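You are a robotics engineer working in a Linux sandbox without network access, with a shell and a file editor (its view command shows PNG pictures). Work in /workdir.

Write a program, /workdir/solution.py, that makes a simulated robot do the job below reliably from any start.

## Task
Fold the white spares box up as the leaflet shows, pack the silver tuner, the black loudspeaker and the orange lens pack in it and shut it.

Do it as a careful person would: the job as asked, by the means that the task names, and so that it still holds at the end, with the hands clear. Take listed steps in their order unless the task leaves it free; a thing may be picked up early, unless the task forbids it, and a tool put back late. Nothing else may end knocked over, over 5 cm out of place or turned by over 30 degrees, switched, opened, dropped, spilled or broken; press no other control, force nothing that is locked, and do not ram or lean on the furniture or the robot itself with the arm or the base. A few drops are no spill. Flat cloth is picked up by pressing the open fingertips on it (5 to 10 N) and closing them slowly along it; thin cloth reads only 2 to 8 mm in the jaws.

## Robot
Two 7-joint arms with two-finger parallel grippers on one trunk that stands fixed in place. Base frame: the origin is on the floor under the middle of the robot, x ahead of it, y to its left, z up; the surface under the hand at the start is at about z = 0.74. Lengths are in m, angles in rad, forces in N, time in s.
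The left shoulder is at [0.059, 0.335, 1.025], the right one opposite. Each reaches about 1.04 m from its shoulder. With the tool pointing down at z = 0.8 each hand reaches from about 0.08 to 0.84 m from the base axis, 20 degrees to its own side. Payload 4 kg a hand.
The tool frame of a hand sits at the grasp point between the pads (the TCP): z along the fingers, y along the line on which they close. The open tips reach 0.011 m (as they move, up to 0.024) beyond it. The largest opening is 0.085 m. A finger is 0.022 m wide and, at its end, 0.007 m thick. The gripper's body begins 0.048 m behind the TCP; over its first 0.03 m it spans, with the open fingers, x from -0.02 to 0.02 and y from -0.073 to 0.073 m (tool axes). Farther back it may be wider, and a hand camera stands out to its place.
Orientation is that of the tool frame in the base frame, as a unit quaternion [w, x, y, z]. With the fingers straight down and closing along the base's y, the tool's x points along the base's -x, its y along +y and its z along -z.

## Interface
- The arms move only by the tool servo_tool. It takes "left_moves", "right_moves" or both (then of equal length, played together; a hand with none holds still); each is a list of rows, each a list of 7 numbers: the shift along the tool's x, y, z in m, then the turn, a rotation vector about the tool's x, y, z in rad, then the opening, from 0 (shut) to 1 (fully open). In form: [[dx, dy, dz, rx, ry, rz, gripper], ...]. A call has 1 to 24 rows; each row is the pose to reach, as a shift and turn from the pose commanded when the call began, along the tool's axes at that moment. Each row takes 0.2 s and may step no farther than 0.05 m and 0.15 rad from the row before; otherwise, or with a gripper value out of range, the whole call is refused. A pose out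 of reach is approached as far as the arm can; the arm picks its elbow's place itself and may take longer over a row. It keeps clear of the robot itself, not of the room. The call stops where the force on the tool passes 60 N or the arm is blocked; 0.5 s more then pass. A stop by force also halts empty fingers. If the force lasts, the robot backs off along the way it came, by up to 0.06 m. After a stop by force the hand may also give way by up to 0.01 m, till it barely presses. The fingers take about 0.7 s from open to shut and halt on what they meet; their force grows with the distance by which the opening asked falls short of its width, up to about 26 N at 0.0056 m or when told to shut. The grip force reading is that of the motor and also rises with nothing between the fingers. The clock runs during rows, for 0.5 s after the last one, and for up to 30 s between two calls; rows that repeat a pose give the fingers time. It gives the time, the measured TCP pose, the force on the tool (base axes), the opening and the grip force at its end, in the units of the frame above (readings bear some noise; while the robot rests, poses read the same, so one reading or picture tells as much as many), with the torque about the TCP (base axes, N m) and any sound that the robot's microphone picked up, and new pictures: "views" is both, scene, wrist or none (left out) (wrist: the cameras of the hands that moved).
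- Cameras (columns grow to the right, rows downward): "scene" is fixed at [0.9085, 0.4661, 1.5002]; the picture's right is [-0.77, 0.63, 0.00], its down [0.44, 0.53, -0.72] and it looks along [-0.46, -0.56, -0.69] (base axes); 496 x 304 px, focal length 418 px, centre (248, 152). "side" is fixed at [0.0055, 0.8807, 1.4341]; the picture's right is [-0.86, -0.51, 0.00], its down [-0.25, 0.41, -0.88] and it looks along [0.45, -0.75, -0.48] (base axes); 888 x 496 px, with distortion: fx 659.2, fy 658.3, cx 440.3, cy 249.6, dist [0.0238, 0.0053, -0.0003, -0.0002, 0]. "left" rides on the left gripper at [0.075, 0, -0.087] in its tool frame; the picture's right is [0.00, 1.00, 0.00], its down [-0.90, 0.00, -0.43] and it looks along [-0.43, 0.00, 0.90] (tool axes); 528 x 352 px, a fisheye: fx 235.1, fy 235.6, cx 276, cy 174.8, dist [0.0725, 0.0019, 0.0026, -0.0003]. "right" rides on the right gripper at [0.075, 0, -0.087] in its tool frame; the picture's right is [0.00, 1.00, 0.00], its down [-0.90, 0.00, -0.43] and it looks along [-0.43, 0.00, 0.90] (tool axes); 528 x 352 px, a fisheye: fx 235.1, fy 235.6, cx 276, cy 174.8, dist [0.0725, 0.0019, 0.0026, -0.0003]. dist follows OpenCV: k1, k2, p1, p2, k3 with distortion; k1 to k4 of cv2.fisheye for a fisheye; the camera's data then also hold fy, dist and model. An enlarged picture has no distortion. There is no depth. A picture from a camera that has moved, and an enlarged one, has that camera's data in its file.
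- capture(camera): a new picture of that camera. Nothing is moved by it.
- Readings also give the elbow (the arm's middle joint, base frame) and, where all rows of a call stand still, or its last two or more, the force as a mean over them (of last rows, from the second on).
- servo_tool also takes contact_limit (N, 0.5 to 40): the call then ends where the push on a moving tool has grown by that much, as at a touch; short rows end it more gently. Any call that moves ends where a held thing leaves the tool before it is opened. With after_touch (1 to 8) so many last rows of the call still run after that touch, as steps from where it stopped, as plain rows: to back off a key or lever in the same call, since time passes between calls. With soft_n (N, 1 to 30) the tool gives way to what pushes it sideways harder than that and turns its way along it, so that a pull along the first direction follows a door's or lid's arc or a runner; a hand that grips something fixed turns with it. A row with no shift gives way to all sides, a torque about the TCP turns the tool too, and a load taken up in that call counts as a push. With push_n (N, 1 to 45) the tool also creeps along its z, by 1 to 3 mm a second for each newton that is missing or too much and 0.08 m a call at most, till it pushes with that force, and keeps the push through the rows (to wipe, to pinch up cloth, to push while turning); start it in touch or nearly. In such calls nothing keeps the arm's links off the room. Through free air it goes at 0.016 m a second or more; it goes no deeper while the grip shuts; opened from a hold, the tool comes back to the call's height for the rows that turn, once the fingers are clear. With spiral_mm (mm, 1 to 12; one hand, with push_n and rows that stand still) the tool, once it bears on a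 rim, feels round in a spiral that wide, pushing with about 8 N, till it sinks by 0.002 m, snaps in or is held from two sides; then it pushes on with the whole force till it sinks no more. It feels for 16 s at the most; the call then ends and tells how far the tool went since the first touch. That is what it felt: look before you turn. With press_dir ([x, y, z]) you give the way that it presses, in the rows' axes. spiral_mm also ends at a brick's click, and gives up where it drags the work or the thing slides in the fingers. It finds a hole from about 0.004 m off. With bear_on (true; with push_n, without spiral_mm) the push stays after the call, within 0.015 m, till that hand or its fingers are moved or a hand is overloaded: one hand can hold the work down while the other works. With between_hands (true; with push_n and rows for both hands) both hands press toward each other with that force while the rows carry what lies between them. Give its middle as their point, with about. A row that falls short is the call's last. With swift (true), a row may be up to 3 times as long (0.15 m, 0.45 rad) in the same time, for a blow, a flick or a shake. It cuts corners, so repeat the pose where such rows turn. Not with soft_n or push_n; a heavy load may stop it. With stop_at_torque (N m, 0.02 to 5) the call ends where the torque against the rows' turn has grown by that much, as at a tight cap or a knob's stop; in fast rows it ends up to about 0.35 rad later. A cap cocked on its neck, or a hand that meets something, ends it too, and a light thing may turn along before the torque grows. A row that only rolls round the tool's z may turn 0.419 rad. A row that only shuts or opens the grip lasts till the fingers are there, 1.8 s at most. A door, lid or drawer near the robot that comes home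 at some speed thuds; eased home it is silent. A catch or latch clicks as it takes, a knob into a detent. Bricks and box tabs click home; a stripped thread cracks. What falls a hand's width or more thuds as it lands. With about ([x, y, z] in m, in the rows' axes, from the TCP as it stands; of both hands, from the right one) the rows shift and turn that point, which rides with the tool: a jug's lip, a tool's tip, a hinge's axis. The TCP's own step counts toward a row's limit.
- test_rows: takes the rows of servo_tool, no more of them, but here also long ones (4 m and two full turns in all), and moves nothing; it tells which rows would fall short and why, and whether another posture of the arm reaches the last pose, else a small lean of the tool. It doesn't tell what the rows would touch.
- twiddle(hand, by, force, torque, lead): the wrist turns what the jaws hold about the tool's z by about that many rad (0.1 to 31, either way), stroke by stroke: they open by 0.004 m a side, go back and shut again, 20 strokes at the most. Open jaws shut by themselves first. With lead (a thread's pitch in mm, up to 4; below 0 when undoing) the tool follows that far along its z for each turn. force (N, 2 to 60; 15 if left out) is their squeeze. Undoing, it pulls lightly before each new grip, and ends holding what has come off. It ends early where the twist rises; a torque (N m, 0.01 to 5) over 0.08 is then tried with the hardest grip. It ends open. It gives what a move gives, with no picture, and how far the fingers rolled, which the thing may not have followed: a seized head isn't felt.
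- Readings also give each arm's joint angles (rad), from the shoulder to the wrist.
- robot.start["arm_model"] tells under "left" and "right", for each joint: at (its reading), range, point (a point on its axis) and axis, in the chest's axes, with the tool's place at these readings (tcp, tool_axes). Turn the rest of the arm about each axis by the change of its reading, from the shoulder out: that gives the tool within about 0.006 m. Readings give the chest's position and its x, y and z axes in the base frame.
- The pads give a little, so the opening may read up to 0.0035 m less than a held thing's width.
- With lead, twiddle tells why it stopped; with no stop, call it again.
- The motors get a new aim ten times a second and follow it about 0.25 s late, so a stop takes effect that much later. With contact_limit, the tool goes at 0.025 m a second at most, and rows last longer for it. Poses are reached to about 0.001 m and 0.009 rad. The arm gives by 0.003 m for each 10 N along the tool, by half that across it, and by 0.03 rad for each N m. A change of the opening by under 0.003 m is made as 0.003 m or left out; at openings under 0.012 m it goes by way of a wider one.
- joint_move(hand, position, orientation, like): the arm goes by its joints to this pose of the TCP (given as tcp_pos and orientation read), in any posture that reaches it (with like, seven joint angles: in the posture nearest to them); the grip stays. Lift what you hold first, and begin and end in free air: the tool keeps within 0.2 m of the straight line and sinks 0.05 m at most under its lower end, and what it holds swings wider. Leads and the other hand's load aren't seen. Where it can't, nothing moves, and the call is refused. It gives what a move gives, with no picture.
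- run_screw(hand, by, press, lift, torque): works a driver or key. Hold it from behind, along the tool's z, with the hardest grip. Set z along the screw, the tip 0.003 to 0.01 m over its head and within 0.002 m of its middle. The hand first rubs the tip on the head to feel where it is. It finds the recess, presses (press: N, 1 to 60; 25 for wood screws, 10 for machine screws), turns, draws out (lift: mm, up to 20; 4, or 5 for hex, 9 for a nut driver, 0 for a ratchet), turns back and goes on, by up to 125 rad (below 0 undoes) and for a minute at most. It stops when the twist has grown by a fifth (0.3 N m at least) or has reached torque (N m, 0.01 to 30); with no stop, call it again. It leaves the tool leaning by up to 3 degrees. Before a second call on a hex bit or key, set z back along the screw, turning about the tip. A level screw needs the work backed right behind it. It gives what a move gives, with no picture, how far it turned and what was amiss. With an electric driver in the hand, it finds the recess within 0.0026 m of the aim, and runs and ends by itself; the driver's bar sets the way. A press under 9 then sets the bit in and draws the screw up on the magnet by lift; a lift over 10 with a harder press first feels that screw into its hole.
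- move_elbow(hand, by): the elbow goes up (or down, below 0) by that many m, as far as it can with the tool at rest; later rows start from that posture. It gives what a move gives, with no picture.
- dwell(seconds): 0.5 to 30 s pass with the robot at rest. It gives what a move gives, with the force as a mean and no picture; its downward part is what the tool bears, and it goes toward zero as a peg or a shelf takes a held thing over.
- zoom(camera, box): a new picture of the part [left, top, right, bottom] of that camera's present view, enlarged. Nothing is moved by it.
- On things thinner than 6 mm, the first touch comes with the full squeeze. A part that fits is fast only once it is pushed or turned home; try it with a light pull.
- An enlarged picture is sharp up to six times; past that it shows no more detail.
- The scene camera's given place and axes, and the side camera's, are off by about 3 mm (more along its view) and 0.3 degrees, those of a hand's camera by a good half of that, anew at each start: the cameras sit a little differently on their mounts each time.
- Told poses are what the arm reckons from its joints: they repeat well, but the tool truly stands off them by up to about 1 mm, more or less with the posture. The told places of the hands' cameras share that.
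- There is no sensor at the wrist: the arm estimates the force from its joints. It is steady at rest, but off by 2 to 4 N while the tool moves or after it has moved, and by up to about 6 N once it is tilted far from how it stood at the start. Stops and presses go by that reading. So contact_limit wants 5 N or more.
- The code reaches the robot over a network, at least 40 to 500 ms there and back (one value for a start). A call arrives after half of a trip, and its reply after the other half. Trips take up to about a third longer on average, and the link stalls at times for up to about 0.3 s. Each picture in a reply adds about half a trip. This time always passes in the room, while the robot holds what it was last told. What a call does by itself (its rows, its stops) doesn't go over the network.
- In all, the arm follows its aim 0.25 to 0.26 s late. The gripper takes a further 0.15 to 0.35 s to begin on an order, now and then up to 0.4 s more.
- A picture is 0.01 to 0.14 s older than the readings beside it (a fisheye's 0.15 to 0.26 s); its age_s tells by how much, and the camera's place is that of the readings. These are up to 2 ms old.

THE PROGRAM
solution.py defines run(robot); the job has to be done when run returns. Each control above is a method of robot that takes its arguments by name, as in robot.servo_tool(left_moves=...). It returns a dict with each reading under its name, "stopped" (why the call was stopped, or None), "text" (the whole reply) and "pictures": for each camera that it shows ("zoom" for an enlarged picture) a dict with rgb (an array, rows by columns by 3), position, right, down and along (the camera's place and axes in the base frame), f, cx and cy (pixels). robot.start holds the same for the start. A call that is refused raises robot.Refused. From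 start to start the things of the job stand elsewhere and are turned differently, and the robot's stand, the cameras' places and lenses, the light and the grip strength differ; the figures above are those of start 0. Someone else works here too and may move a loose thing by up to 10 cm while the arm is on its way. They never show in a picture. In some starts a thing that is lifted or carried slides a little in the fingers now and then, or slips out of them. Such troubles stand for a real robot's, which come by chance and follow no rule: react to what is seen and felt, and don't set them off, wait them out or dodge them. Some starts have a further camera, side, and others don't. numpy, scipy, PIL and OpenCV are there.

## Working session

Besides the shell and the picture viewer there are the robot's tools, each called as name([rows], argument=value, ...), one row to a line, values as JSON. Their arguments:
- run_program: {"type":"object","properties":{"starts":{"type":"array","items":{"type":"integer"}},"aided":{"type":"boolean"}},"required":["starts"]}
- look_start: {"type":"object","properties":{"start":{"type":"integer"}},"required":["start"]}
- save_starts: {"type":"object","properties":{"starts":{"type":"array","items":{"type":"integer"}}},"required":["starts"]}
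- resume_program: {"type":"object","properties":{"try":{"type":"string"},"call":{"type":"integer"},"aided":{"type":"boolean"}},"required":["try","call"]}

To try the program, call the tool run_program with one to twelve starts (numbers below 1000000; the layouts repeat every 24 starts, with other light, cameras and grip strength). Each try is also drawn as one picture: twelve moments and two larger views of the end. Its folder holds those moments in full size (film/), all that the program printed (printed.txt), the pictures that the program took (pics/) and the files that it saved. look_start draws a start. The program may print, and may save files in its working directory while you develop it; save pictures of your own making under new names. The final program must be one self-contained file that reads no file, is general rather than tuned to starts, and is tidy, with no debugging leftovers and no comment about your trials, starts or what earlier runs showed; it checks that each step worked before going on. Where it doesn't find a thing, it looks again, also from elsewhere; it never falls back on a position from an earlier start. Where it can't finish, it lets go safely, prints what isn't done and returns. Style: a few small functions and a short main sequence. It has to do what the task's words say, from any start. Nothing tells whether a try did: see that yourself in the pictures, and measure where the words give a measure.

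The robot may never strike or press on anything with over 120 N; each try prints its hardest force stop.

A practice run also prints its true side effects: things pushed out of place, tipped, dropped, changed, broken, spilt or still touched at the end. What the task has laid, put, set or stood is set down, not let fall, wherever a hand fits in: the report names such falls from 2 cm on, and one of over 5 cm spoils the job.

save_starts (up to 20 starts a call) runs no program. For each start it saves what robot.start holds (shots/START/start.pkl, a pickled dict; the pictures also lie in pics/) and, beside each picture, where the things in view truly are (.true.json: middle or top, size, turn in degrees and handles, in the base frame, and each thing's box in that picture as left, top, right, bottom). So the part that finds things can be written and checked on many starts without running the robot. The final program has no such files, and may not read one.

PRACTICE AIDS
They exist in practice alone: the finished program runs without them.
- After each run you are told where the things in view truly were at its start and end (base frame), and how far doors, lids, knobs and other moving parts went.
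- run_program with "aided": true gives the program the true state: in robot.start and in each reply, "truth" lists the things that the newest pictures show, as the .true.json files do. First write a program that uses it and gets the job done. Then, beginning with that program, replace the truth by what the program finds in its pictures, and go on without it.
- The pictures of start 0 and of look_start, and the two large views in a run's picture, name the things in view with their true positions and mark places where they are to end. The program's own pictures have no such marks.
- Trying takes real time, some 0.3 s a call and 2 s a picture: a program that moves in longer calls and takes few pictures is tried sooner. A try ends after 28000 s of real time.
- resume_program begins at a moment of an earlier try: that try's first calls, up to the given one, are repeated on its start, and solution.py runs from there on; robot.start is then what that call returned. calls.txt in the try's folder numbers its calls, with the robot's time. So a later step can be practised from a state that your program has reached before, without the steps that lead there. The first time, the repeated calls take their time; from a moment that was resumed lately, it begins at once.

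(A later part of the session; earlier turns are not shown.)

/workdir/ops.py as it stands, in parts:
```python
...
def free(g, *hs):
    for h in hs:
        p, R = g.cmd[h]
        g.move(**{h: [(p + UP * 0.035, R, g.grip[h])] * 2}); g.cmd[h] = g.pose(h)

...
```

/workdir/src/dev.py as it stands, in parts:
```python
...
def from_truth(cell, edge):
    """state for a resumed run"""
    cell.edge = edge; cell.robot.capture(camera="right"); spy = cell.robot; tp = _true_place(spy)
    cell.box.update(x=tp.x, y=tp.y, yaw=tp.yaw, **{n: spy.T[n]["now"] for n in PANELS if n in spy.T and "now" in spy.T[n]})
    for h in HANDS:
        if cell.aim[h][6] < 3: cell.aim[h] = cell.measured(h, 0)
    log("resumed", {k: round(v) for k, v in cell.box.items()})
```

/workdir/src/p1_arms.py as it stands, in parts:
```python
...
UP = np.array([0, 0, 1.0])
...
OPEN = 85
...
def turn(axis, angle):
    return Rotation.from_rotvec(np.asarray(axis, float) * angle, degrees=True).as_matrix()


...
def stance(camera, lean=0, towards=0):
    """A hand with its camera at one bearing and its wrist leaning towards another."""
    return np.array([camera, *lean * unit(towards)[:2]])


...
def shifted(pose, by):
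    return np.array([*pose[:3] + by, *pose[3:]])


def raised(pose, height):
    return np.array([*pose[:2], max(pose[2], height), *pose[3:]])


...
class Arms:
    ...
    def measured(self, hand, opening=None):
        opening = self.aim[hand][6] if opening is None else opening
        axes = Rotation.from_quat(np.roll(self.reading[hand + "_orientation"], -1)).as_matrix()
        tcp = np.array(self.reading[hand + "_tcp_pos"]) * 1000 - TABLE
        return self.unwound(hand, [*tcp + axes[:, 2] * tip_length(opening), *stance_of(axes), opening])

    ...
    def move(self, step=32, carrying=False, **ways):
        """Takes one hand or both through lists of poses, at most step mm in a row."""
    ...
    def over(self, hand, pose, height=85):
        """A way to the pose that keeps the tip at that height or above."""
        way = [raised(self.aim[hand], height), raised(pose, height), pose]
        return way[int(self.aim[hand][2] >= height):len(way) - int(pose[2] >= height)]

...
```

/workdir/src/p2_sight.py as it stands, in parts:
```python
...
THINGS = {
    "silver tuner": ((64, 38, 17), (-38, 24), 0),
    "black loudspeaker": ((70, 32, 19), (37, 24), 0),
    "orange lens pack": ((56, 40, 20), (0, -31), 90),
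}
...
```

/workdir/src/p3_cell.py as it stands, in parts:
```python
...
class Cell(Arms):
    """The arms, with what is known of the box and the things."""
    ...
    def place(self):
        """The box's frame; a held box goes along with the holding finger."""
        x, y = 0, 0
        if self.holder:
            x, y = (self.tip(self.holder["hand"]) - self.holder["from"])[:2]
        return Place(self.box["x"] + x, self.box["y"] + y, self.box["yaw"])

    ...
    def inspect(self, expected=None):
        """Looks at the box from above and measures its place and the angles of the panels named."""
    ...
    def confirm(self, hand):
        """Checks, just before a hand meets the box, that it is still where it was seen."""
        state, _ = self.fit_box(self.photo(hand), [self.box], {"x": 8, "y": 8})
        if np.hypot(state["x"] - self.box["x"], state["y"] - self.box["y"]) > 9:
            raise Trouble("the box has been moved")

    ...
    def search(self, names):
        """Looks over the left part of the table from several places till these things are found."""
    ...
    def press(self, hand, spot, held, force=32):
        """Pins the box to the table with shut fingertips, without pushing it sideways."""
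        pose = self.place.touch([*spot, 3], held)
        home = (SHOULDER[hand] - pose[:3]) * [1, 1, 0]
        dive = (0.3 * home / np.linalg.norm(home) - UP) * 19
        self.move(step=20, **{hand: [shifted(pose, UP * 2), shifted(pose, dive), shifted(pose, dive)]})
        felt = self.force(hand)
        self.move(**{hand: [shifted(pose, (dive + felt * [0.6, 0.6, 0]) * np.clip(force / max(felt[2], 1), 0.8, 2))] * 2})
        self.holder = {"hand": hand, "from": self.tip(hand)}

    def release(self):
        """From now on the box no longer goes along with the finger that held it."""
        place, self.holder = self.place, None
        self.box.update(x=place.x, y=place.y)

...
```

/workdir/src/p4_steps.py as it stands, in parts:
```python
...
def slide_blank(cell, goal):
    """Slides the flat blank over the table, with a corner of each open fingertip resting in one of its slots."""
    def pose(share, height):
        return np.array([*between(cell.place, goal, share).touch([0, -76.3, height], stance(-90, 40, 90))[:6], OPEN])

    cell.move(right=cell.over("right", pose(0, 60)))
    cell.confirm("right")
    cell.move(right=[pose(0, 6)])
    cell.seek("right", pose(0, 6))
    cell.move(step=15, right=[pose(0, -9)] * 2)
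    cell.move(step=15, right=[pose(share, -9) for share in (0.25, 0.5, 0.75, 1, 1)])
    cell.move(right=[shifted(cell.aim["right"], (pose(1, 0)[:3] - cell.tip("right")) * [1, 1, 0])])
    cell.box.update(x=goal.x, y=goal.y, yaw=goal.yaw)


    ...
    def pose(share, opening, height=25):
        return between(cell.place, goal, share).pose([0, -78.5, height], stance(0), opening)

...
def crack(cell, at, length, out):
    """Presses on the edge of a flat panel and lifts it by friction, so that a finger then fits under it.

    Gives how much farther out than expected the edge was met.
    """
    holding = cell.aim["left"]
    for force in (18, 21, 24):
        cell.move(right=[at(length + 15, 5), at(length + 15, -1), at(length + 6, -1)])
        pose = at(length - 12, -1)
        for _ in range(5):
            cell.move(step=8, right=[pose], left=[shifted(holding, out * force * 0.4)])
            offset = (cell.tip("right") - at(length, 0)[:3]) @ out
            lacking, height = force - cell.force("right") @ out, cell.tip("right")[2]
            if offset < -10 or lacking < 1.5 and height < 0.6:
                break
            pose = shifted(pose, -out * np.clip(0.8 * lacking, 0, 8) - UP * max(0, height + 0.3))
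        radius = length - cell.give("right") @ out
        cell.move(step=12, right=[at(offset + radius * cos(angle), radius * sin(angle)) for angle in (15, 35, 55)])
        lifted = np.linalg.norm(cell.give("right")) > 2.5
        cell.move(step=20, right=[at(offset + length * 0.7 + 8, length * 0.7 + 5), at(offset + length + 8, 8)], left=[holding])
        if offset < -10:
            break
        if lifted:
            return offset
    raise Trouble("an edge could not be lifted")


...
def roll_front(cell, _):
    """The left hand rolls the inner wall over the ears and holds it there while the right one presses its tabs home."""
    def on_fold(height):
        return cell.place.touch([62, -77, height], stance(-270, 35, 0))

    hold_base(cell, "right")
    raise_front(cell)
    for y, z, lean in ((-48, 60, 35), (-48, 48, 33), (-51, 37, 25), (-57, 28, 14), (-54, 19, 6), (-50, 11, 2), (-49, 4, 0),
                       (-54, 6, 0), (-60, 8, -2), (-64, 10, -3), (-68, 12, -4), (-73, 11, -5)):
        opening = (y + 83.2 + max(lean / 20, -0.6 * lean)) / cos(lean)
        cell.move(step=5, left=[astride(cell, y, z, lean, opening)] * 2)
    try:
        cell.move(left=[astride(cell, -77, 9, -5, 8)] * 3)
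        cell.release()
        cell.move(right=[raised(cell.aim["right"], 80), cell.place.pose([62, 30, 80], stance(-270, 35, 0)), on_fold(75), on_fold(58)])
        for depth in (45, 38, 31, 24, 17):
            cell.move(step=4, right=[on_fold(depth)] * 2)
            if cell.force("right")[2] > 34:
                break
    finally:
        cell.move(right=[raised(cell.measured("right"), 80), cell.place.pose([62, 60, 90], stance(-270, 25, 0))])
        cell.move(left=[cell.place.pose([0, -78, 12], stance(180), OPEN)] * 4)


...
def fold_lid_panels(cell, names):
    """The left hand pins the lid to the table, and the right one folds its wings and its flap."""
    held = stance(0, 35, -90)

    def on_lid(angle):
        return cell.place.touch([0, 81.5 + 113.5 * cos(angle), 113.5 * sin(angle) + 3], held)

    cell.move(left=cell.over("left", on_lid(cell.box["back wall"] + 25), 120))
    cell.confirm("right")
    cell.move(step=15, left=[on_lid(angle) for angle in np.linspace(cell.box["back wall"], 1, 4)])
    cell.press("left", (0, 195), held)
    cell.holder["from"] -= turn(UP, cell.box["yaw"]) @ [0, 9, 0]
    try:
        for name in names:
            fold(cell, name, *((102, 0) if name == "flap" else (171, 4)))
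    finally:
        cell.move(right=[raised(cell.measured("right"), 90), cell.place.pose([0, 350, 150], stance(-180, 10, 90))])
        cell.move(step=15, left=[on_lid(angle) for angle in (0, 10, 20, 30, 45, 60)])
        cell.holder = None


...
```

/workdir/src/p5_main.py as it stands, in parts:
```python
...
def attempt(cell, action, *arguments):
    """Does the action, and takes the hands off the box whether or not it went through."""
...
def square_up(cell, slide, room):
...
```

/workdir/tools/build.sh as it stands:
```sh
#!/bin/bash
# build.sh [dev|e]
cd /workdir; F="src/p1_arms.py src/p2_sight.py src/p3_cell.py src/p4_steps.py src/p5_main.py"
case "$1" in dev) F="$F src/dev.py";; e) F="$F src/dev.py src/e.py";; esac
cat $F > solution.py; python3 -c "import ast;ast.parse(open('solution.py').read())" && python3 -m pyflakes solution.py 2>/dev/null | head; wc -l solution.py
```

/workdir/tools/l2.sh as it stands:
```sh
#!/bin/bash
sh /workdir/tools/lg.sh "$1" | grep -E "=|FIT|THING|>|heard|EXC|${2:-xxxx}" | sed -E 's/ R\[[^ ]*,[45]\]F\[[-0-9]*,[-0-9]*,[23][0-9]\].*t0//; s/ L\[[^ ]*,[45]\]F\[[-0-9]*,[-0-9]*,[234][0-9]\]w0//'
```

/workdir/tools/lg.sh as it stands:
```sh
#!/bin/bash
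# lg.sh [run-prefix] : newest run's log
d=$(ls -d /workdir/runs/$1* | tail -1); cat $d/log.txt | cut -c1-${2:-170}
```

resume_program(try="081_start1", call=82, aided=true)

```text
start 1: the program ran to its end; ended at 260 s after 37 calls; force stops 0; side effects: none; picture: runs/082_start1/film.png
truly, at the start (base frame, m): white spares box middle [0.618, -0.093, 0.741], turned 133.0 degrees; silver tuner middle [0.617, 0.163, 0.748], turned 37.0 degrees; white spares box inside top [0.617, -0.094, 0.743], turned 133.0 degrees; black loudspeaker middle [0.713, 0.167, 0.749], turned 62.0 degrees; orange lens pack middle [0.5, 0.091, 0.75], turned -46.0 degrees; black panel frame middle [0.516, 0.415, 0.744], turned -90.0 degrees; white spares box right front ear middle [0.622, 0.062, 0.741], turned to -0.0 degrees (shut 90.0, open 0.0); white spares box right back ear middle [0.465, -0.083, 0.741], turned to 0.0 degrees (shut 90.0, open 0.0); white spares box right lid wing middle [0.395, -0.162, 0.741], turned to 0.0 degrees (shut 90.0, open 0.0); white spares box right side middle [0.543, -0.011, 0.741], turned to 0.0 degrees (shut 90.0, open 0.0); white spares box back wall middle [0.54, -0.165, 0.741], turned to -0.0 degrees (shut 90.0, open 0.0); white spares box lid middle [0.466, -0.234, 0.741], turned to 0.0 degrees (shut 90.0, open 0.0); small diffuser middle [0.696, 0.405, 0.761], turned -90.0 degrees; white spares box lid flap middle [0.396, -0.299, 0.741], turned to 0.0 degrees (shut 90.0, open 0.0); white spares box left lid wing middle [0.533, -0.31, 0.741], turned to 0.0 degrees (shut 90.0, open 0.0); white spares box left back ear middle [0.616, -0.246, 0.741], turned to 0.0 degrees (shut 90.0, open 0.0)
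truly, at the end (base frame, m): white spares box middle [0.562, -0.18, 0.741], turned -180.0 degrees; silver tuner middle [0.617, 0.163, 0.748], turned 37.0 degrees; white spares box inside top [0.562, -0.181, 0.743], turned -180.0 degrees; black loudspeaker middle [0.713, 0.167, 0.749], turned 62.0 degrees; orange lens pack middle [0.5, 0.091, 0.75], turned -46.0 degrees; white spares box right back ear middle [0.503, -0.259, 0.766], turned to 87.0 degrees (shut 90.0, open 0.0); white spares box left back ear middle [0.621, -0.258, 0.766], turned to 88.5 degrees (shut 90.0, open 0.0); white spares box wall top middle [0.562, -0.101, 0.791], turned to 88.1 degrees (shut 90.0, open 0.0); white spares box right side middle [0.475, -0.18, 0.766], turned to 89.3 degrees (shut 90.0, open 0.0); white spares box back wall middle [0.562, -0.286, 0.741], turned to -0.0 degrees (shut 90.0, open 0.0); white spares box front wall middle [0.562, -0.098, 0.766], turned to 89.4 degrees (shut 90.0, open 0.0); white spares box inner wall middle [0.562, -0.105, 0.767], turned to 91.1 degrees (shut 90.0, open 0.0); white spares box right front ear middle [0.504, -0.101, 0.766], turned to 89.6 degrees (shut 90.0, open 0.0); white spares box left front ear middle [0.619, -0.101, 0.766], turned to 89.6 degrees (shut 90.0, open 0.0); white spares box left side middle [0.649, -0.179, 0.766], turned to 89.3 degrees (shut 90.0, open 0.0); white spares box lid middle [0.562, -0.387, 0.741], turned to -0.0 degrees (shut 90.0, open 0.0)
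truly, parts that move: white spares box right front ear turns from 90 (shut) to 0 (open) degrees: -0 at the start, -78.6 to 169.5 on the way, 89.6 at the end; white spares box right back ear turns from 90 (shut) to 0 (open) degrees: 0 at the start, -78.5 to 167.6 on the way, 87 at the end; white spares box right lid wing turns from 90 (shut) to 0 (open) degrees: 0 at the start, 0 to 0.1 on the way, 0.1 at the end; white spares box right side turns from 90 (shut) to 0 (open) degrees: 0 at the start, 0 to 161 on the way, 89.3 at the end; white spares box back wall turns from 90 (shut) to 0 (open) degrees: -0 at the start, -0.8 to 0.3 on the way, -0 at the end; white spares box lid turns from 90 (shut) to 0 (open) degrees: 0 at the start, -0.3 to 0 on the way, -0 at the end; white spares box lid flap turns from 90 (shut) to 0 (open) degrees: 0 at the start, 0 to 0 on the way, 0 at the end; white spares box left lid wing turns from 90 (shut) to 0 (open) degrees: 0 at the start, 0 to 0.1 on the way, 0.1 at the end
```

```bash
cd /workdir && sh tools/l2.sh "" roll_front | tail -n +2
```

```text
[3] FIT confirm:500 q0.73 at 559.4,-170.9,180.3 err 0.0,1.5,0.0 
[9] 203s raise_front:740: L[-1,-169,40]F[-1,-8,1]w0 IW=39 WT=25 
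[10] 207s raise_front:741: L[0,-196,8]F[1,0,-1]w0 IW=16 WT=9 
[11] 211s raise_front:744: L[0,-76,57]F[2,-3,-1]w54 IW=30 WT=22 FW=91 FFE=95 NFE=98 
[12] 213s roll_front:758: L[0,-65,51]F[2,-1,4]w48 IW=37 WT=36 
[13] 215s roll_front:758: L[0,-64,42]F[2,-1,5]w47 WT=56 FFE=97 NFE=100 
[14] 217s roll_front:758: L[0,-66,37]F[3,-2,6]w39 IW=59 WT=58 FFE=95 NFE=96 FS=85 
   > stopped in row 3 (left hand): the held thing left the tool; the commanded pose is now the measured one
   > stopped in row 1 (left hand): the held thing left the tool; the commanded pose is now the measured one
[17] 221s roll_front:758: L[-1,-71,27]F[-2,1,2]w28 IW=63 WT=79 NS=88 FW=88 FFE=89 NFE=89 FS=88 
[18] 223s roll_front:758: L[0,-69,18]F[0,-2,2]w31 IW=61 WT=86 
[19] 225s roll_front:758: L[1,-67,10]F[-1,-1,1]w35 IW=58 WT=90 
[20] 226s roll_front:758: L[1,-67,4]F[1,1,-1]w35 
[21] 227s roll_front:758: L[1,-68,3]F[-1,3,-1]w31g3 IW=65 
   > stopped in row 2 (left hand): the held thing left the tool; the commanded pose is now the measured one
   > stopped in row 1 (left hand): the held thing left the tool; the commanded pose is now the measured one
[24] 232s roll_front:758: L[0,-73,8]F[0,-1,-5]w26 IW=83 WT=79 
[25] 234s roll_front:758: L[0,-75,11]F[-2,1,-3]w22g4 IW=85 WT=81 
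[26] 236s roll_front:758: L[0,-75,11]F[-1,2,-6]w19g8 IW=95 WT=74 FW=90 
[27] 238s roll_front:758: L[0,-80,12]F[0,-3,-4]w13 IW=109 WT=69 
[28] 240s roll_front:760: L[0,-80,12]F[0,-2,1]w12g9 
[29] 243s roll_front:762: L[-1,-79,12]F[-1,-1,0]w12g9 R[56,-77,62]F[0,1,1]w0 box[-1,0,1]y-0t0 WT=72 
[30] 245s roll_front:764: L[-1,-79,11]F[-2,0,-1]w12g9 R[55,-77,54]F[2,3,12]w0 box[-1,0,1]y-0t0 IW=102 WT=79 
   > heard: click, click
[31] 246s roll_front:764: L[-1,-79,11]F[-4,1,-2]w12g10 R[55,-77,54]F[4,6,25]w0 box[-1,0,2]y-0t0 IW=99 WT=81 
[32] 248s roll_front:764: L[-1,-80,10]F[-5,1,-4]w12g10 R[55,-77,53]F[9,7,39]w0 box[-1,0,2]y-0t0 IW=91 WT=89 
[33] 251s roll_front:768: L[-1,-80,10]F[-2,0,-2]w12g9 R[62,60,89]F[-1,1,2]w0 box[-1,-1,2]y-0t0 
[34] 253s roll_front:769: L[0,-79,12]F[1,-2,-3]w85 R[62,60,89]F[-1,1,1]w0 box[-2,5,1]y-0t0 
heard: click, click
[37] FIT inspect:489 q0.76 at 563.0,-180.5,180.1 err 1.2,-0.9,-0.1 FW 87(89) 
```

```bash
cd /workdir
python3 - <<'E'
p='src/p4_steps.py'; s=open(p).read()
s=s.replace('''        cell.move(right=[raised(cell.measured("right"), 80), cell.place.pose([62, 60, 90], stance(-270, 25, 0))])
        cell.move(left=[cell.place.pose([0, -78, 12], stance(180), OPEN)] * 4)
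''','''        cell.move(left=[cell.place.pose([0, -78, 12], stance(180), OPEN)] * 5)
        cell.move(right=[raised(cell.measured("right"), 80), cell.place.pose([62, 60, 90], stance(-270, 25, 0))])
''')
open(p,'w').write(s)
E
cat > src/e.py <<'E'
def run(robot):
    cell = Cell(robot); from_truth(cell, 400); cell.mounting["right"] = np.array([0.45, -0.32, 1.6])
    cell.search(THINGS)
    square_up(cell, slide_tray, 180)
    attempt(cell, raise_back, None)
    cell.inspect({"back wall": 27})
    attempt(cell, fold_lid_panels, ["near wing", "far wing", "flap"])
    cell.inspect({"back wall": 24, "near wing": 98, "far wing": 98, "flap": 50})
E
sh tools/build.sh e
```

```text
978 solution.py
```

resume_program(try="082_start1", call=119, aided=true)

```text
start 1: the program ran to its end; ended at 332 s after 29 calls; force stops 0; side effects: none; picture: runs/083_start1/film.png
truly, at the start (base frame, m): white spares box middle [0.618, -0.093, 0.741], turned 133.0 degrees; silver tuner middle [0.617, 0.163, 0.748], turned 37.0 degrees; white spares box inside top [0.617, -0.094, 0.743], turned 133.0 degrees; black loudspeaker middle [0.713, 0.167, 0.749], turned 62.0 degrees; orange lens pack middle [0.5, 0.091, 0.75], turned -46.0 degrees; black panel frame middle [0.516, 0.415, 0.744], turned -90.0 degrees; white spares box right front ear middle [0.622, 0.062, 0.741], turned to -0.0 degrees (shut 90.0, open 0.0); white spares box right back ear middle [0.465, -0.083, 0.741], turned to 0.0 degrees (shut 90.0, open 0.0); white spares box right lid wing middle [0.395, -0.162, 0.741], turned to 0.0 degrees (shut 90.0, open 0.0); white spares box right side middle [0.543, -0.011, 0.741], turned to 0.0 degrees (shut 90.0, open 0.0); white spares box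 back wall middle [0.54, -0.165, 0.741], turned to -0.0 degrees (shut 90.0, open 0.0); white spares box lid middle [0.466, -0.234, 0.741], turned to 0.0 degrees (shut 90.0, open 0.0); small diffuser middle [0.696, 0.405, 0.761], turned -90.0 degrees; white spares box lid flap middle [0.396, -0.299, 0.741], turned to 0.0 degrees (shut 90.0, open 0.0); white spares box left lid wing middle [0.533, -0.31, 0.741], turned to 0.0 degrees (shut 90.0, open 0.0); white spares box left back ear middle [0.616, -0.246, 0.741], turned to 0.0 degrees (shut 90.0, open 0.0)
truly, at the end (base frame, m): white spares box middle [0.56, -0.091, 0.741], turned 180.0 degrees; silver tuner middle [0.617, 0.163, 0.748], turned 37.0 degrees; white spares box inside top [0.56, -0.093, 0.743], turned 180.0 degrees; black loudspeaker middle [0.713, 0.167, 0.749], turned 62.0 degrees; orange lens pack middle [0.5, 0.091, 0.75], turned -46.0 degrees; white spares box lid middle [0.56, -0.285, 0.797], turned to -0.6 degrees (shut 90.0, open 0.0); white spares box right back ear middle [0.501, -0.171, 0.766], turned to 87.3 degrees (shut 90.0, open 0.0); white spares box right lid wing middle [0.459, -0.288, 0.799], turned to 0.1 degrees (shut 90.0, open 0.0); white spares box left back ear middle [0.619, -0.17, 0.766], turned to 88.7 degrees (shut 90.0, open 0.0); white spares box back wall middle [0.56, -0.195, 0.753], turned to 26.7 degrees (shut 90.0, open 0.0); white spares box wall top middle [0.56, -0.013, 0.791], turned to 84.6 degrees (shut 90.0, open 0.0); white spares box right side middle [0.473, -0.091, 0.766], turned to 89.3 degrees (shut 90.0, open 0.0); white spares box lid flap middle [0.56, -0.372, 0.84], turned to 0.0 degrees (shut 90.0, open 0.0); white spares box front wall middle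 [0.56, -0.009, 0.766], turned to 89.4 degrees (shut 90.0, open 0.0); white spares box left lid wing middle [0.661, -0.288, 0.799], turned to 0.1 degrees (shut 90.0, open 0.0); white spares box inner wall middle [0.56, -0.016, 0.767], turned to 94.5 degrees (shut 90.0, open 0.0)
truly, parts that move: white spares box right front ear turns from 90 (shut) to 0 (open) degrees: -0 at the start, -0 to 100.4 on the way, 89.6 at the end; white spares box right back ear turns from 90 (shut) to 0 (open) degrees: 0 at the start, 0 to 88.7 on the way, 87.3 at the end; white spares box right lid wing turns from 90 (shut) to 0 (open) degrees: 0 at the start, 0 to 0.1 on the way, 0.1 at the end; white spares box right side turns from 90 (shut) to 0 (open) degrees: 0 at the start, 0 to 89.3 on the way, 89.3 at the end; white spares box back wall turns from 90 (shut) to 0 (open) degrees: -0 at the start, -2.1 to 78.5 on the way, 26.7 at the end; white spares box lid turns from 90 (shut) to 0 (open) degrees: 0 at the start, -1 to 1 on the way, -0.6 at the end; white spares box lid flap turns from 90 (shut) to 0 (open) degrees: 0 at the start, 0 to 0 on the way, 0 at the end; white spares box left lid wing turns from 90 (shut) to 0 (open) degrees: 0 at the start, 0 to 0.1 on the way, 0.1 at the end
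fold_lid_panels: a pose is out of reach
```

```bash
cd /workdir && sh tools/lg.sh | tail -n +2
```

```text
[3] 269s search:543: L[-30,-289,260]F[0,0,-2]w0 R[27,85,219]F[-1,0,0]w0 box[0,0,1]y-0t0 NBE=87 FBE=88 WT=88 NS=89 FW=89 IW=91 NFE=90 FS=89 
[4] THING silver tuner guess 618,172 at 618,160,33 err 1.0,-3.0,-4
[4] THING black loudspeaker guess 718,176 at 714,165,62 err 0.9,-1.9,0
[4] THING orange lens pack guess 498,100 at 500,88,135 err 0.2,-3.0,1
[6] 280s slide_tray:609: L[-1,-79,74]F[0,-2,-2]w35 R[27,85,219]F[-2,0,0]w0 box[0,0,1]y-0t0 FFE=90 
[7] FIT confirm:500 q0.75 at 563.3,-179.1,180.2 err 1.5,0.5,0.0 
[8] 282s slide_tray:611: L[-1,-78,25]F[-1,-2,-2]w10g23 R[27,85,219]F[-2,0,0]w0 box[0,0,2]y-0t0 
[9] 285s slide_tray:613: L[1,-166,25]F[0,0,-1]w10g24 R[27,85,219]F[-2,1,0]w0 box[2,-88,2]y-0t0 IW=93 
[10] 286s slide_tray:615: L[1,-166,25]F[-1,-1,-1]w36 R[27,85,219]F[-2,1,0]w0 box[2,-88,2]y-0t0 WT=86 
[11] 288s let_go:579: L[-1,-78,90]F[0,1,-1]w36 R[25,173,219]F[0,0,1]w0 box[0,0,2]y0t0 
[12] 290s inspect:487: L[0,-270,150]F[0,1,-2]w0 R[25,89,220]F[0,2,0]w0 box[0,0,2]y0t0 
[13] FIT inspect:489 q0.75 at 562.2,-90.5,180.0 err 2.5,1.1,-0.2 
[14] 294s raise_back:790: L[-1,-78,75]F[1,-2,-2]w35 R[28,91,220]F[0,2,0]w0 box[2,2,2]y0t0 
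[15] FIT confirm:500 q0.75 at 561.8,-90.5,180.0 err 2.0,1.1,-0.2 
[16] 298s raise_back:792: L[0,-78,20]F[1,-1,0]w10g24 R[0,349,110]F[0,1,1]w0 box[2,1,2]y0t0 
[17] 300s raise_back:796: L[-1,-94,18]F[2,0,-3]w10g24 R[0,349,110]F[0,1,2]w0 box[2,-24,60]y0t45 BW=-2 
[18] 303s raise_back:797: L[-1,-94,17]F[2,0,-3]w10g24 R[0,70,114]F[1,2,2]w0 box[2,-24,59]y0t44 
[19] 307s raise_back:799: L[-1,-95,16]F[1,-3,-3]w10g24 R[0,20,138]F[-1,4,3]w0 box[2,-28,60]y0t46 NBE=89 BW=78 IW=94 
[20] 310s raise_back:800: L[-1,-94,17]F[2,1,-3]w10g24 R[0,99,141]F[1,2,1]w0 box[2,-24,59]y0t45 BW=36 
[21] 312s raise_back:802: L[-1,-94,17]F[0,0,-4]w10g24 R[-1,350,200]F[-1,1,1]w0 box[2,-24,59]y0t45 
[22] 316s raise_back:803: L[-1,-78,21]F[0,-2,-2]w30 R[0,350,200]F[-1,1,2]w0 box[2,1,1]y0t0 WT=85 BW=27 
[23] 318s let_go:579: L[-2,-77,90]F[1,-2,-2]w30 R[-1,349,199]F[0,1,1]w0 box[2,1,1]y0t0 
[24] 322s inspect:487: L[0,-270,149]F[1,1,-2]w0 R[25,91,221]F[-1,1,1]w0 box[2,1,1]y0t0 
[25] FIT inspect:489 q0.72 at 561.2,-90.0,180.0 err 1.1,1.0,0.0 BW 27(27) 
   > left hand out of reach, approached as far as the arm can: row 14 (row 14: the arm would meet the other arm; short by 0.03 m and 0.052 rad)
[26] 326s fold_lid_panels:813 EXC a pose is out of reach: L[-3,126,122]F[-1,-6,-4]w0 R[24,95,221]F[1,6,2]w0 box[1,1,1]y0t0 
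[27] 328s let_go:579: L[-3,127,122]F[-1,-5,-3]w0 R[24,95,222]F[1,7,2]w0 box[1,1,1]y0t0 
[28] 331s inspect:487: L[3,-268,162]F[2,1,-3]w0 R[24,86,220]F[-1,2,0]w0 box[1,1,1]y0t0 
[29] FIT inspect:489 q0.71 at 561.2,-89.5,179.8 err 1.1,1.5,-0.2 BW 27(27) NW -4(0) FW 1(0) F 0(0) 
```

```bash
cd /workdir && python3 - <<'E'
p='src/p4_steps.py'; s=open(p).read()
s=s.replace('''    cell.move(left=cell.over("left", on_lid(cell.box["back wall"] + 25), 120))
    cell.confirm("right")
''','''    cell.confirm("right")
    cell.move(left=cell.over("left", on_lid(cell.box["back wall"] + 25), 120), right=[cell.place.pose([0, 340, 200], stance(-180, 10, 90))])
''')
open(p,'w').write(s)
E
cat > src/e.py <<'E'
def run(robot):
    cell = Cell(robot); from_truth(cell, 400); cell.mounting["right"] = np.array([0.45, -0.32, 1.6])
    attempt(cell, fold_lid_panels, ["near wing", "far wing", "flap"])
    cell.inspect({"back wall": 24, "near wing": 98, "far wing": 98, "flap": 50})
E
sh tools/build.sh e
```

```text
974 solution.py
```

resume_program(try="083_start1", call=144, aided=true)

```text
start 1: the program ran to its end; ended at 354 s after 14 calls; force stops 0; side effects: none; picture: runs/084_start1/film.png
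truly, at the start (base frame, m): white spares box middle [0.618, -0.093, 0.741], turned 133.0 degrees; silver tuner middle [0.617, 0.163, 0.748], turned 37.0 degrees; white spares box inside top [0.617, -0.094, 0.743], turned 133.0 degrees; black loudspeaker middle [0.713, 0.167, 0.749], turned 62.0 degrees; orange lens pack middle [0.5, 0.091, 0.75], turned -46.0 degrees; black panel frame middle [0.516, 0.415, 0.744], turned -90.0 degrees; white spares box right front ear middle [0.622, 0.062, 0.741], turned to -0.0 degrees (shut 90.0, open 0.0); white spares box right back ear middle [0.465, -0.083, 0.741], turned to 0.0 degrees (shut 90.0, open 0.0); white spares box right lid wing middle [0.395, -0.162, 0.741], turned to 0.0 degrees (shut 90.0, open 0.0); white spares box right side middle [0.543, -0.011, 0.741], turned to 0.0 degrees (shut 90.0, open 0.0); white spares box back wall middle [0.54, -0.165, 0.741], turned to -0.0 degrees (shut 90.0, open 0.0); white spares box lid middle [0.466, -0.234, 0.741], turned to 0.0 degrees (shut 90.0, open 0.0); small diffuser middle [0.696, 0.405, 0.761], turned -90.0 degrees; white spares box lid flap middle [0.396, -0.299, 0.741], turned to 0.0 degrees (shut 90.0, open 0.0); white spares box left lid wing middle [0.533, -0.31, 0.741], turned to 0.0 degrees (shut 90.0, open 0.0); white spares box left back ear middle [0.616, -0.246, 0.741], turned to 0.0 degrees (shut 90.0, open 0.0)
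truly, at the end (base frame, m): white spares box middle [0.561, -0.092, 0.741], turned -180.0 degrees; silver tuner middle [0.617, 0.163, 0.748], turned 37.0 degrees; white spares box inside top [0.561, -0.093, 0.743], turned -180.0 degrees; black loudspeaker middle [0.713, 0.167, 0.749], turned 62.0 degrees; orange lens pack middle [0.5, 0.091, 0.75], turned -46.0 degrees; white spares box right back ear middle [0.502, -0.172, 0.766], turned to 86.8 degrees (shut 90.0, open 0.0); white spares box lid middle [0.561, -0.289, 0.791], turned to -0.8 degrees (shut 90.0, open 0.0); white spares box wall top middle [0.561, -0.013, 0.791], turned to 84.6 degrees (shut 90.0, open 0.0); white spares box right lid wing middle [0.46, -0.292, 0.793], turned to 0.0 degrees (shut 90.0, open 0.0); white spares box left back ear middle [0.62, -0.171, 0.766], turned to 88.2 degrees (shut 90.0, open 0.0); white spares box back wall middle [0.561, -0.196, 0.751], turned to 23.9 degrees (shut 90.0, open 0.0); white spares box right side middle [0.474, -0.092, 0.766], turned to 89.2 degrees (shut 90.0, open 0.0); white spares box front wall middle [0.561, -0.01, 0.766], turned to 89.4 degrees (shut 90.0, open 0.0); white spares box inner wall middle [0.561, -0.017, 0.767], turned to 94.5 degrees (shut 90.0, open 0.0); white spares box lid flap middle [0.562, -0.377, 0.829], turned to 0.1 degrees (shut 90.0, open 0.0); white spares box left front ear middle [0.618, -0.013, 0.766], turned to 89.6 degrees (shut 90.0, open 0.0)
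truly, parts that move: white spares box right front ear turns from 90 (shut) to 0 (open) degrees: -0 at the start, -0 to -0 on the way, -0 at the end; white spares box right back ear turns from 90 (shut) to 0 (open) degrees: 0 at the start, 0 to 88.7 on the way, 86.8 at the end; white spares box right lid wing turns from 90 (shut) to 0 (open) degrees: 0 at the start, 0 to 0.2 on the way, 0 at the end; white spares box right side turns from 90 (shut) to 0 (open) degrees: 0 at the start, 0 to 89.3 on the way, 89.2 at the end; white spares box back wall turns from 90 (shut) to 0 (open) degrees: -0 at the start, -2.1 to 78.5 on the way, 23.9 at the end; white spares box lid turns from 90 (shut) to 0 (open) degrees: 0 at the start, -1 to 1 on the way, -0.8 at the end; white spares box lid flap turns from 90 (shut) to 0 (open) degrees: 0 at the start, 0 to 0.1 on the way, 0.1 at the end; white spares box left lid wing turns from 90 (shut) to 0 (open) degrees: 0 at the start, 0 to 0.2 on the way, 0.2 at the end
fold_lid_panels: stopped in row 3 (left hand): the arm was blocked; the commanded pose is now the measured one
```

```bash
cd /workdir && sh tools/lg.sh | tail -n +2
```

```text
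[2] FIT confirm:500 q0.60 at 560.6,-90.5,180.0 err 0.5,0.5,0.0 
[3] 328s fold_lid_panels:814: L[0,158,96]F[1,1,-3]w0 R[0,338,199]F[-1,1,1]w0 box[0,0,1]y0t0 NBE=87 WT=85 BW=27 FBE=89 NS=89 IW=94 FS=89 
[4] 331s fold_lid_panels:815: L[0,201,9]F[1,2,-3]w0 R[0,338,199]F[-1,1,2]w0 box[0,7,32]y0t22 BW=24 
[5] 333s press:566: L[1,200,4]F[1,1,12]w0 R[1,338,200]F[-1,1,1]w0 box[0,8,35]y0t24 
[6] 334s press:568: L[1,200,4]F[0,0,30]w0 R[1,338,200]F[-1,1,1]w0 box[0,8,35]y0t24 
[7] 338s fold:643: L[1,191,4]F[0,0,30]w0 R[151,209,5]F[-1,1,1]w0 box[0,-1,35]y0t24 
[8] 339s crack:663: L[1,191,4]F[0,0,30]w0 R[143,209,-1]F[-1,1,2]w0 box[0,-1,35]y0t24 
   > stopped in row 3 (left hand): the arm was blocked; the commanded pose is now the measured one
[9] 341s crack:666 EXC stopped in row 3 (left hand): the arm was blocked; the comma: L[1,191,5]F[0,0,-2]w0 R[133,209,0]F[2,1,2]w0 box[0,-1,35]y0t24 
[10] 345s fold_lid_panels:822: L[1,191,5]F[0,0,-2]w0 R[0,349,149]F[0,1,0]w0 box[0,-1,35]y0t24 
[11] 348s fold_lid_panels:823: L[1,191,104]F[1,-1,-5]w0 R[0,396,149]F[-1,1,1]w0 box[0,38,1]y0t0 
[12] 349s let_go:579: L[0,154,103]F[-1,0,-2]w0 R[-1,357,149]F[0,1,1]w0 box[-1,1,1]y0t0 
[13] 353s inspect:487: L[1,-269,150]F[1,-1,-2]w0 R[26,89,219]F[-1,1,1]w0 box[-1,1,1]y0t0 FW=89 FFE=90 
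[14] FIT inspect:489 q0.60 at 560.9,-91.0,180.2 err 0.0,0.7,0.2 BW 24(24) NW -1(0) FW 0 F 1(0) 
```

```bash
cd /workdir
python3 - <<'E'
p='src/p4_steps.py'; s=open(p).read()
s=s.replace('''    holding = cell.aim["left"]
''','')
s=s.replace(", left=[shifted(holding, out * force * 0.4)]","").replace(", left=[holding]","")
s=s.replace('''    cell.holder["from"] -= turn(UP, cell.box["yaw"]) @ [0, 9, 0]
''','')
s=s.replace('''        cell.move(right=[raised(cell.measured("right"), 90), cell.place.pose([0, 350, 150], stance(-180, 10, 90))])
        cell.move(step=15, left=[on_lid(angle) for angle in (0, 10, 20, 30, 45, 60)])
        cell.holder = None
''','''        cell.release()
        cell.move(right=[raised(cell.measured("right"), 90), cell.place.pose([0, 350, 150], stance(-180, 10, 90))])
        cell.move(step=15, left=[on_lid(angle) for angle in (0, 10, 20, 30, 45, 60)])
''')
open(p,'w').write(s)
p='src/p3_cell.py'; s=open(p).read()
s=s.replace("0.8, 2))] * 2","0.8, 1.9))] * 2")
open(p,'w').write(s)
E
sh tools/build.sh e
```

```text
972 solution.py
```

resume_program(try="083_start1", call=144, aided=true)

```text
start 1: the program ran to its end; ended at 414 s after 43 calls; force stops 0; side effects: none; picture: runs/085_start1/film.png
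truly, at the start (base frame, m): white spares box middle [0.618, -0.093, 0.741], turned 133.0 degrees; silver tuner middle [0.617, 0.163, 0.748], turned 37.0 degrees; white spares box inside top [0.617, -0.094, 0.743], turned 133.0 degrees; black loudspeaker middle [0.713, 0.167, 0.749], turned 62.0 degrees; orange lens pack middle [0.5, 0.091, 0.75], turned -46.0 degrees; black panel frame middle [0.516, 0.415, 0.744], turned -90.0 degrees; white spares box right front ear middle [0.622, 0.062, 0.741], turned to -0.0 degrees (shut 90.0, open 0.0); white spares box right back ear middle [0.465, -0.083, 0.741], turned to 0.0 degrees (shut 90.0, open 0.0); white spares box right lid wing middle [0.395, -0.162, 0.741], turned to 0.0 degrees (shut 90.0, open 0.0); white spares box right side middle [0.543, -0.011, 0.741], turned to 0.0 degrees (shut 90.0, open 0.0); white spares box back wall middle [0.54, -0.165, 0.741], turned to -0.0 degrees (shut 90.0, open 0.0); white spares box lid middle [0.466, -0.234, 0.741], turned to 0.0 degrees (shut 90.0, open 0.0); small diffuser middle [0.696, 0.405, 0.761], turned -90.0 degrees; white spares box lid flap middle [0.396, -0.299, 0.741], turned to 0.0 degrees (shut 90.0, open 0.0); white spares box left lid wing middle [0.533, -0.31, 0.741], turned to 0.0 degrees (shut 90.0, open 0.0); white spares box left back ear middle [0.616, -0.246, 0.741], turned to 0.0 degrees (shut 90.0, open 0.0)
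truly, at the end (base frame, m): white spares box middle [0.56, -0.09, 0.741], turned 180.0 degrees; silver tuner middle [0.617, 0.163, 0.748], turned 37.0 degrees; white spares box inside top [0.56, -0.092, 0.743], turned 180.0 degrees; black loudspeaker middle [0.713, 0.167, 0.749], turned 62.0 degrees; orange lens pack middle [0.5, 0.091, 0.75], turned -46.0 degrees; white spares box right lid wing middle [0.481, -0.283, 0.809], turned to 98.8 degrees (shut 90.0, open 0.0); white spares box right back ear middle [0.501, -0.17, 0.766], turned to 86.7 degrees (shut 90.0, open 0.0); white spares box right side middle [0.473, -0.09, 0.766], turned to 89.2 degrees (shut 90.0, open 0.0); white spares box lid middle [0.56, -0.287, 0.791], turned to -0.8 degrees (shut 90.0, open 0.0); white spares box back wall middle [0.56, -0.194, 0.751], turned to 23.6 degrees (shut 90.0, open 0.0); white spares box left back ear middle [0.619, -0.169, 0.766], turned to 88.2 degrees (shut 90.0, open 0.0); white spares box wall top middle [0.56, -0.012, 0.791], turned to 84.5 degrees (shut 90.0, open 0.0); white spares box left lid wing middle [0.639, -0.283, 0.809], turned to 99.5 degrees (shut 90.0, open 0.0); white spares box lid flap middle [0.56, -0.363, 0.84], turned to 52.9 degrees (shut 90.0, open 0.0); white spares box left side middle [0.647, -0.09, 0.766], turned to 89.2 degrees (shut 90.0, open 0.0); white spares box front wall middle [0.56, -0.008, 0.766], turned to 89.4 degrees (shut 90.0, open 0.0)
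truly, parts that move: white spares box right front ear turns from 90 (shut) to 0 (open) degrees: -0 at the start, -0 to -0 on the way, -0 at the end; white spares box right back ear turns from 90 (shut) to 0 (open) degrees: 0 at the start, 0 to 87.3 on the way, 86.7 at the end; white spares box right lid wing turns from 90 (shut) to 0 (open) degrees: 0 at the start, 0 to 168.1 on the way, 98.8 at the end; white spares box right side turns from 90 (shut) to 0 (open) degrees: 0 at the start, 0 to 89.3 on the way, 89.2 at the end; white spares box back wall turns from 90 (shut) to 0 (open) degrees: -0 at the start, -0 to 26.7 on the way, 23.6 at the end; white spares box lid turns from 90 (shut) to 0 (open) degrees: 0 at the start, -0.8 to 0.1 on the way, -0.8 at the end; white spares box lid flap turns from 90 (shut) to 0 (open) degrees: 0 at the start, 0 to 101.1 on the way, 52.9 at the end; white spares box left lid wing turns from 90 (shut) to 0 (open) degrees: 0 at the start, 0 to 170.1 on the way, 99.5 at the end
```

```bash
cd /workdir && sh tools/lg.sh | tail -n +5
```

```text
[5] 333s press:566: L[0,200,4]F[3,1,13]w0 R[1,338,200]F[0,1,1]w0 box[0,8,35]y0t24 
[6] 334s press:568: L[0,200,4]F[0,0,29]w0 R[1,338,200]F[0,0,1]w0 box[0,8,35]y0t24 
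[7] 338s fold:643: L[0,200,4]F[0,0,30]w0 R[151,209,5]F[-1,1,1]w0 box[0,8,35]y0t24 
[8] 339s crack:662: L[0,200,4]F[0,0,30]w0 R[143,208,-1]F[1,2,3]w0 box[0,8,35]y0t24 
[9] 341s crack:665: L[0,200,4]F[-1,0,29]w0 R[133,209,0]F[12,1,7]w0 box[0,8,35]y0t24 
[10] 342s crack:665: L[0,200,4]F[-1,1,28]w0 R[133,209,0]F[20,1,10]w0 box[0,8,35]y0t24 
[11] 343s crack:672: L[0,200,4]F[-3,1,28]w0 R[128,210,21]F[21,1,6]w0 box[2,8,35]y0t24 NW=31 
[12] 345s crack:674: L[0,200,4]F[-3,0,29]w0 R[142,209,8]F[0,2,2]w0 box[2,8,35]y0t24 NW=13 
[13] 349s fold:647: L[0,200,4]F[-3,1,29]w0 R[61,202,11]F[1,2,4]w0 box[2,8,35]y0t24 NW=165 
[14] 350s seek:204: L[0,200,4]F[-3,1,28]w0 R[60,202,10]F[2,0,4]w0 box[2,8,35]y0t24 NW=168 
[15] 355s fold:652: L[0,200,4]F[-3,1,29]w0 R[60,202,10]F[1,0,4]w0 box[2,8,35]y0t24 
[16] 357s fold:653: L[0,200,4]F[-3,1,28]w0 R[103,202,73]F[-1,1,0]w0 box[2,8,35]y0t24 NW=99 
[17] 360s fold:643: L[0,200,4]F[-4,2,27]w0 R[-147,210,4]F[-1,1,1]w0 box[2,8,35]y0t24 
[18] 362s crack:662: L[0,200,4]F[-4,2,27]w0 R[-141,209,0]F[-3,0,3]w0 box[2,8,35]y0t24 
[19] 363s crack:665: L[0,200,4]F[0,-1,28]w0 R[-134,210,2]F[-16,1,0]w0 box[1,8,35]y0t24 FW=3 
[20] 364s crack:665: L[0,200,4]F[1,-1,28]w0 R[-135,210,1]F[-16,0,2]w0 box[0,8,35]y0t24 
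[21] 365s crack:665: L[0,200,4]F[1,-1,28]w0 R[-135,210,0]F[-18,2,2]w0 box[0,8,35]y0t24 FW=0 
[22] 367s crack:672: L[0,200,4]F[2,-1,28]w0 R[-119,210,33]F[-12,1,8]w0 box[0,8,35]y0t24 FW=54 
[23] 368s crack:674: L[0,200,4]F[2,-1,28]w0 R[-141,209,7]F[0,1,1]w0 box[0,8,35]y0t24 FW=24 
[24] 372s fold:647: L[0,200,4]F[2,-1,28]w0 R[-62,204,13]F[-1,2,5]w0 box[0,8,35]y0t24 FW=162 
[25] 373s seek:204: L[0,200,4]F[2,-1,28]w0 R[-60,204,9]F[-1,3,5]w0 box[0,8,35]y0t24 FW=170 
[26] 374s seek:204: L[0,200,4]F[2,-1,28]w0 R[-61,203,10]F[0,2,4]w0 box[0,8,35]y0t24 
[27] 379s fold:652: L[0,200,4]F[2,-1,28]w0 R[-61,203,10]F[0,3,4]w0 box[0,8,35]y0t24 
[28] 381s fold:653: L[0,200,4]F[2,-1,28]w0 R[-102,203,72]F[0,1,-1]w0 box[0,8,35]y0t24 FW=100 
[29] 386s fold:643: L[0,200,4]F[2,-1,28]w0 R[1,349,4]F[-1,1,1]w0 box[0,8,35]y0t24 
[30] 387s crack:662: L[0,200,4]F[2,-1,28]w0 R[2,340,0]F[-1,1,2]w0 box[0,8,35]y0t24 
[31] 389s crack:665: L[0,200,4]F[2,-2,28]w0 R[2,336,0]F[0,19,1]w0 box[0,8,35]y0t24 
[32] 390s crack:672: L[0,200,4]F[1,-1,28]w0 R[2,325,28]F[3,18,11]w0 box[0,8,35]y0t24 F=44 
[33] 392s crack:674: L[0,200,4]F[2,-2,28]w0 R[2,343,8]F[0,1,0]w0 box[0,8,35]y0t24 F=18 
[34] 395s fold:647: L[0,200,4]F[2,-1,28]w0 R[2,292,31]F[1,4,1]w0 box[0,8,35]y0t24 F=99 
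[35] 396s seek:204: L[0,200,4]F[2,-1,28]w0 R[1,291,31]F[1,5,-1]w0 box[0,8,35]y0t24 F=101 
[36] 398s fold:653: L[0,200,4]F[1,0,28]w0 R[1,305,69]F[-1,0,1]w0 box[0,8,35]y0t24 F=53 
[37] 402s fold_lid_panels:821: L[0,200,4]F[2,-1,28]w0 R[1,349,149]F[1,2,0]w0 box[0,8,35]y0t24 
[38] 405s fold_lid_panels:822: L[0,143,105]F[1,1,-2]w0 R[1,349,149]F[0,2,1]w0 box[0,0,1]y0t0 
[39] 407s let_go:579: L[0,143,105]F[0,1,-3]w0 R[2,348,149]F[0,1,1]w0 box[0,0,1]y0t0 
[40] 411s inspect:487: L[0,-270,151]F[0,-1,-2]w0 R[25,89,219]F[-1,1,0]w0 box[0,0,1]y0t0 FW=89 
[41] FIT inspect:489 q0.55 at 559.9,-88.6,180.0 err -0.2,1.7,0.1 BW 23(24) NW 101(99) FW 98(100) F 52(53) 
[42] 414s inspect:487: L[1,-270,150]F[-1,0,-2]w0 R[25,89,220]F[-1,1,1]w0 box[-14,22,1]y0t0 
[43] FIT inspect:489 q0.58 at 559.2,-89.5,180.5 err -1.0,0.7,0.5 BW 24(24) NW 100(99) FW 98(100) F 56(53) 
```

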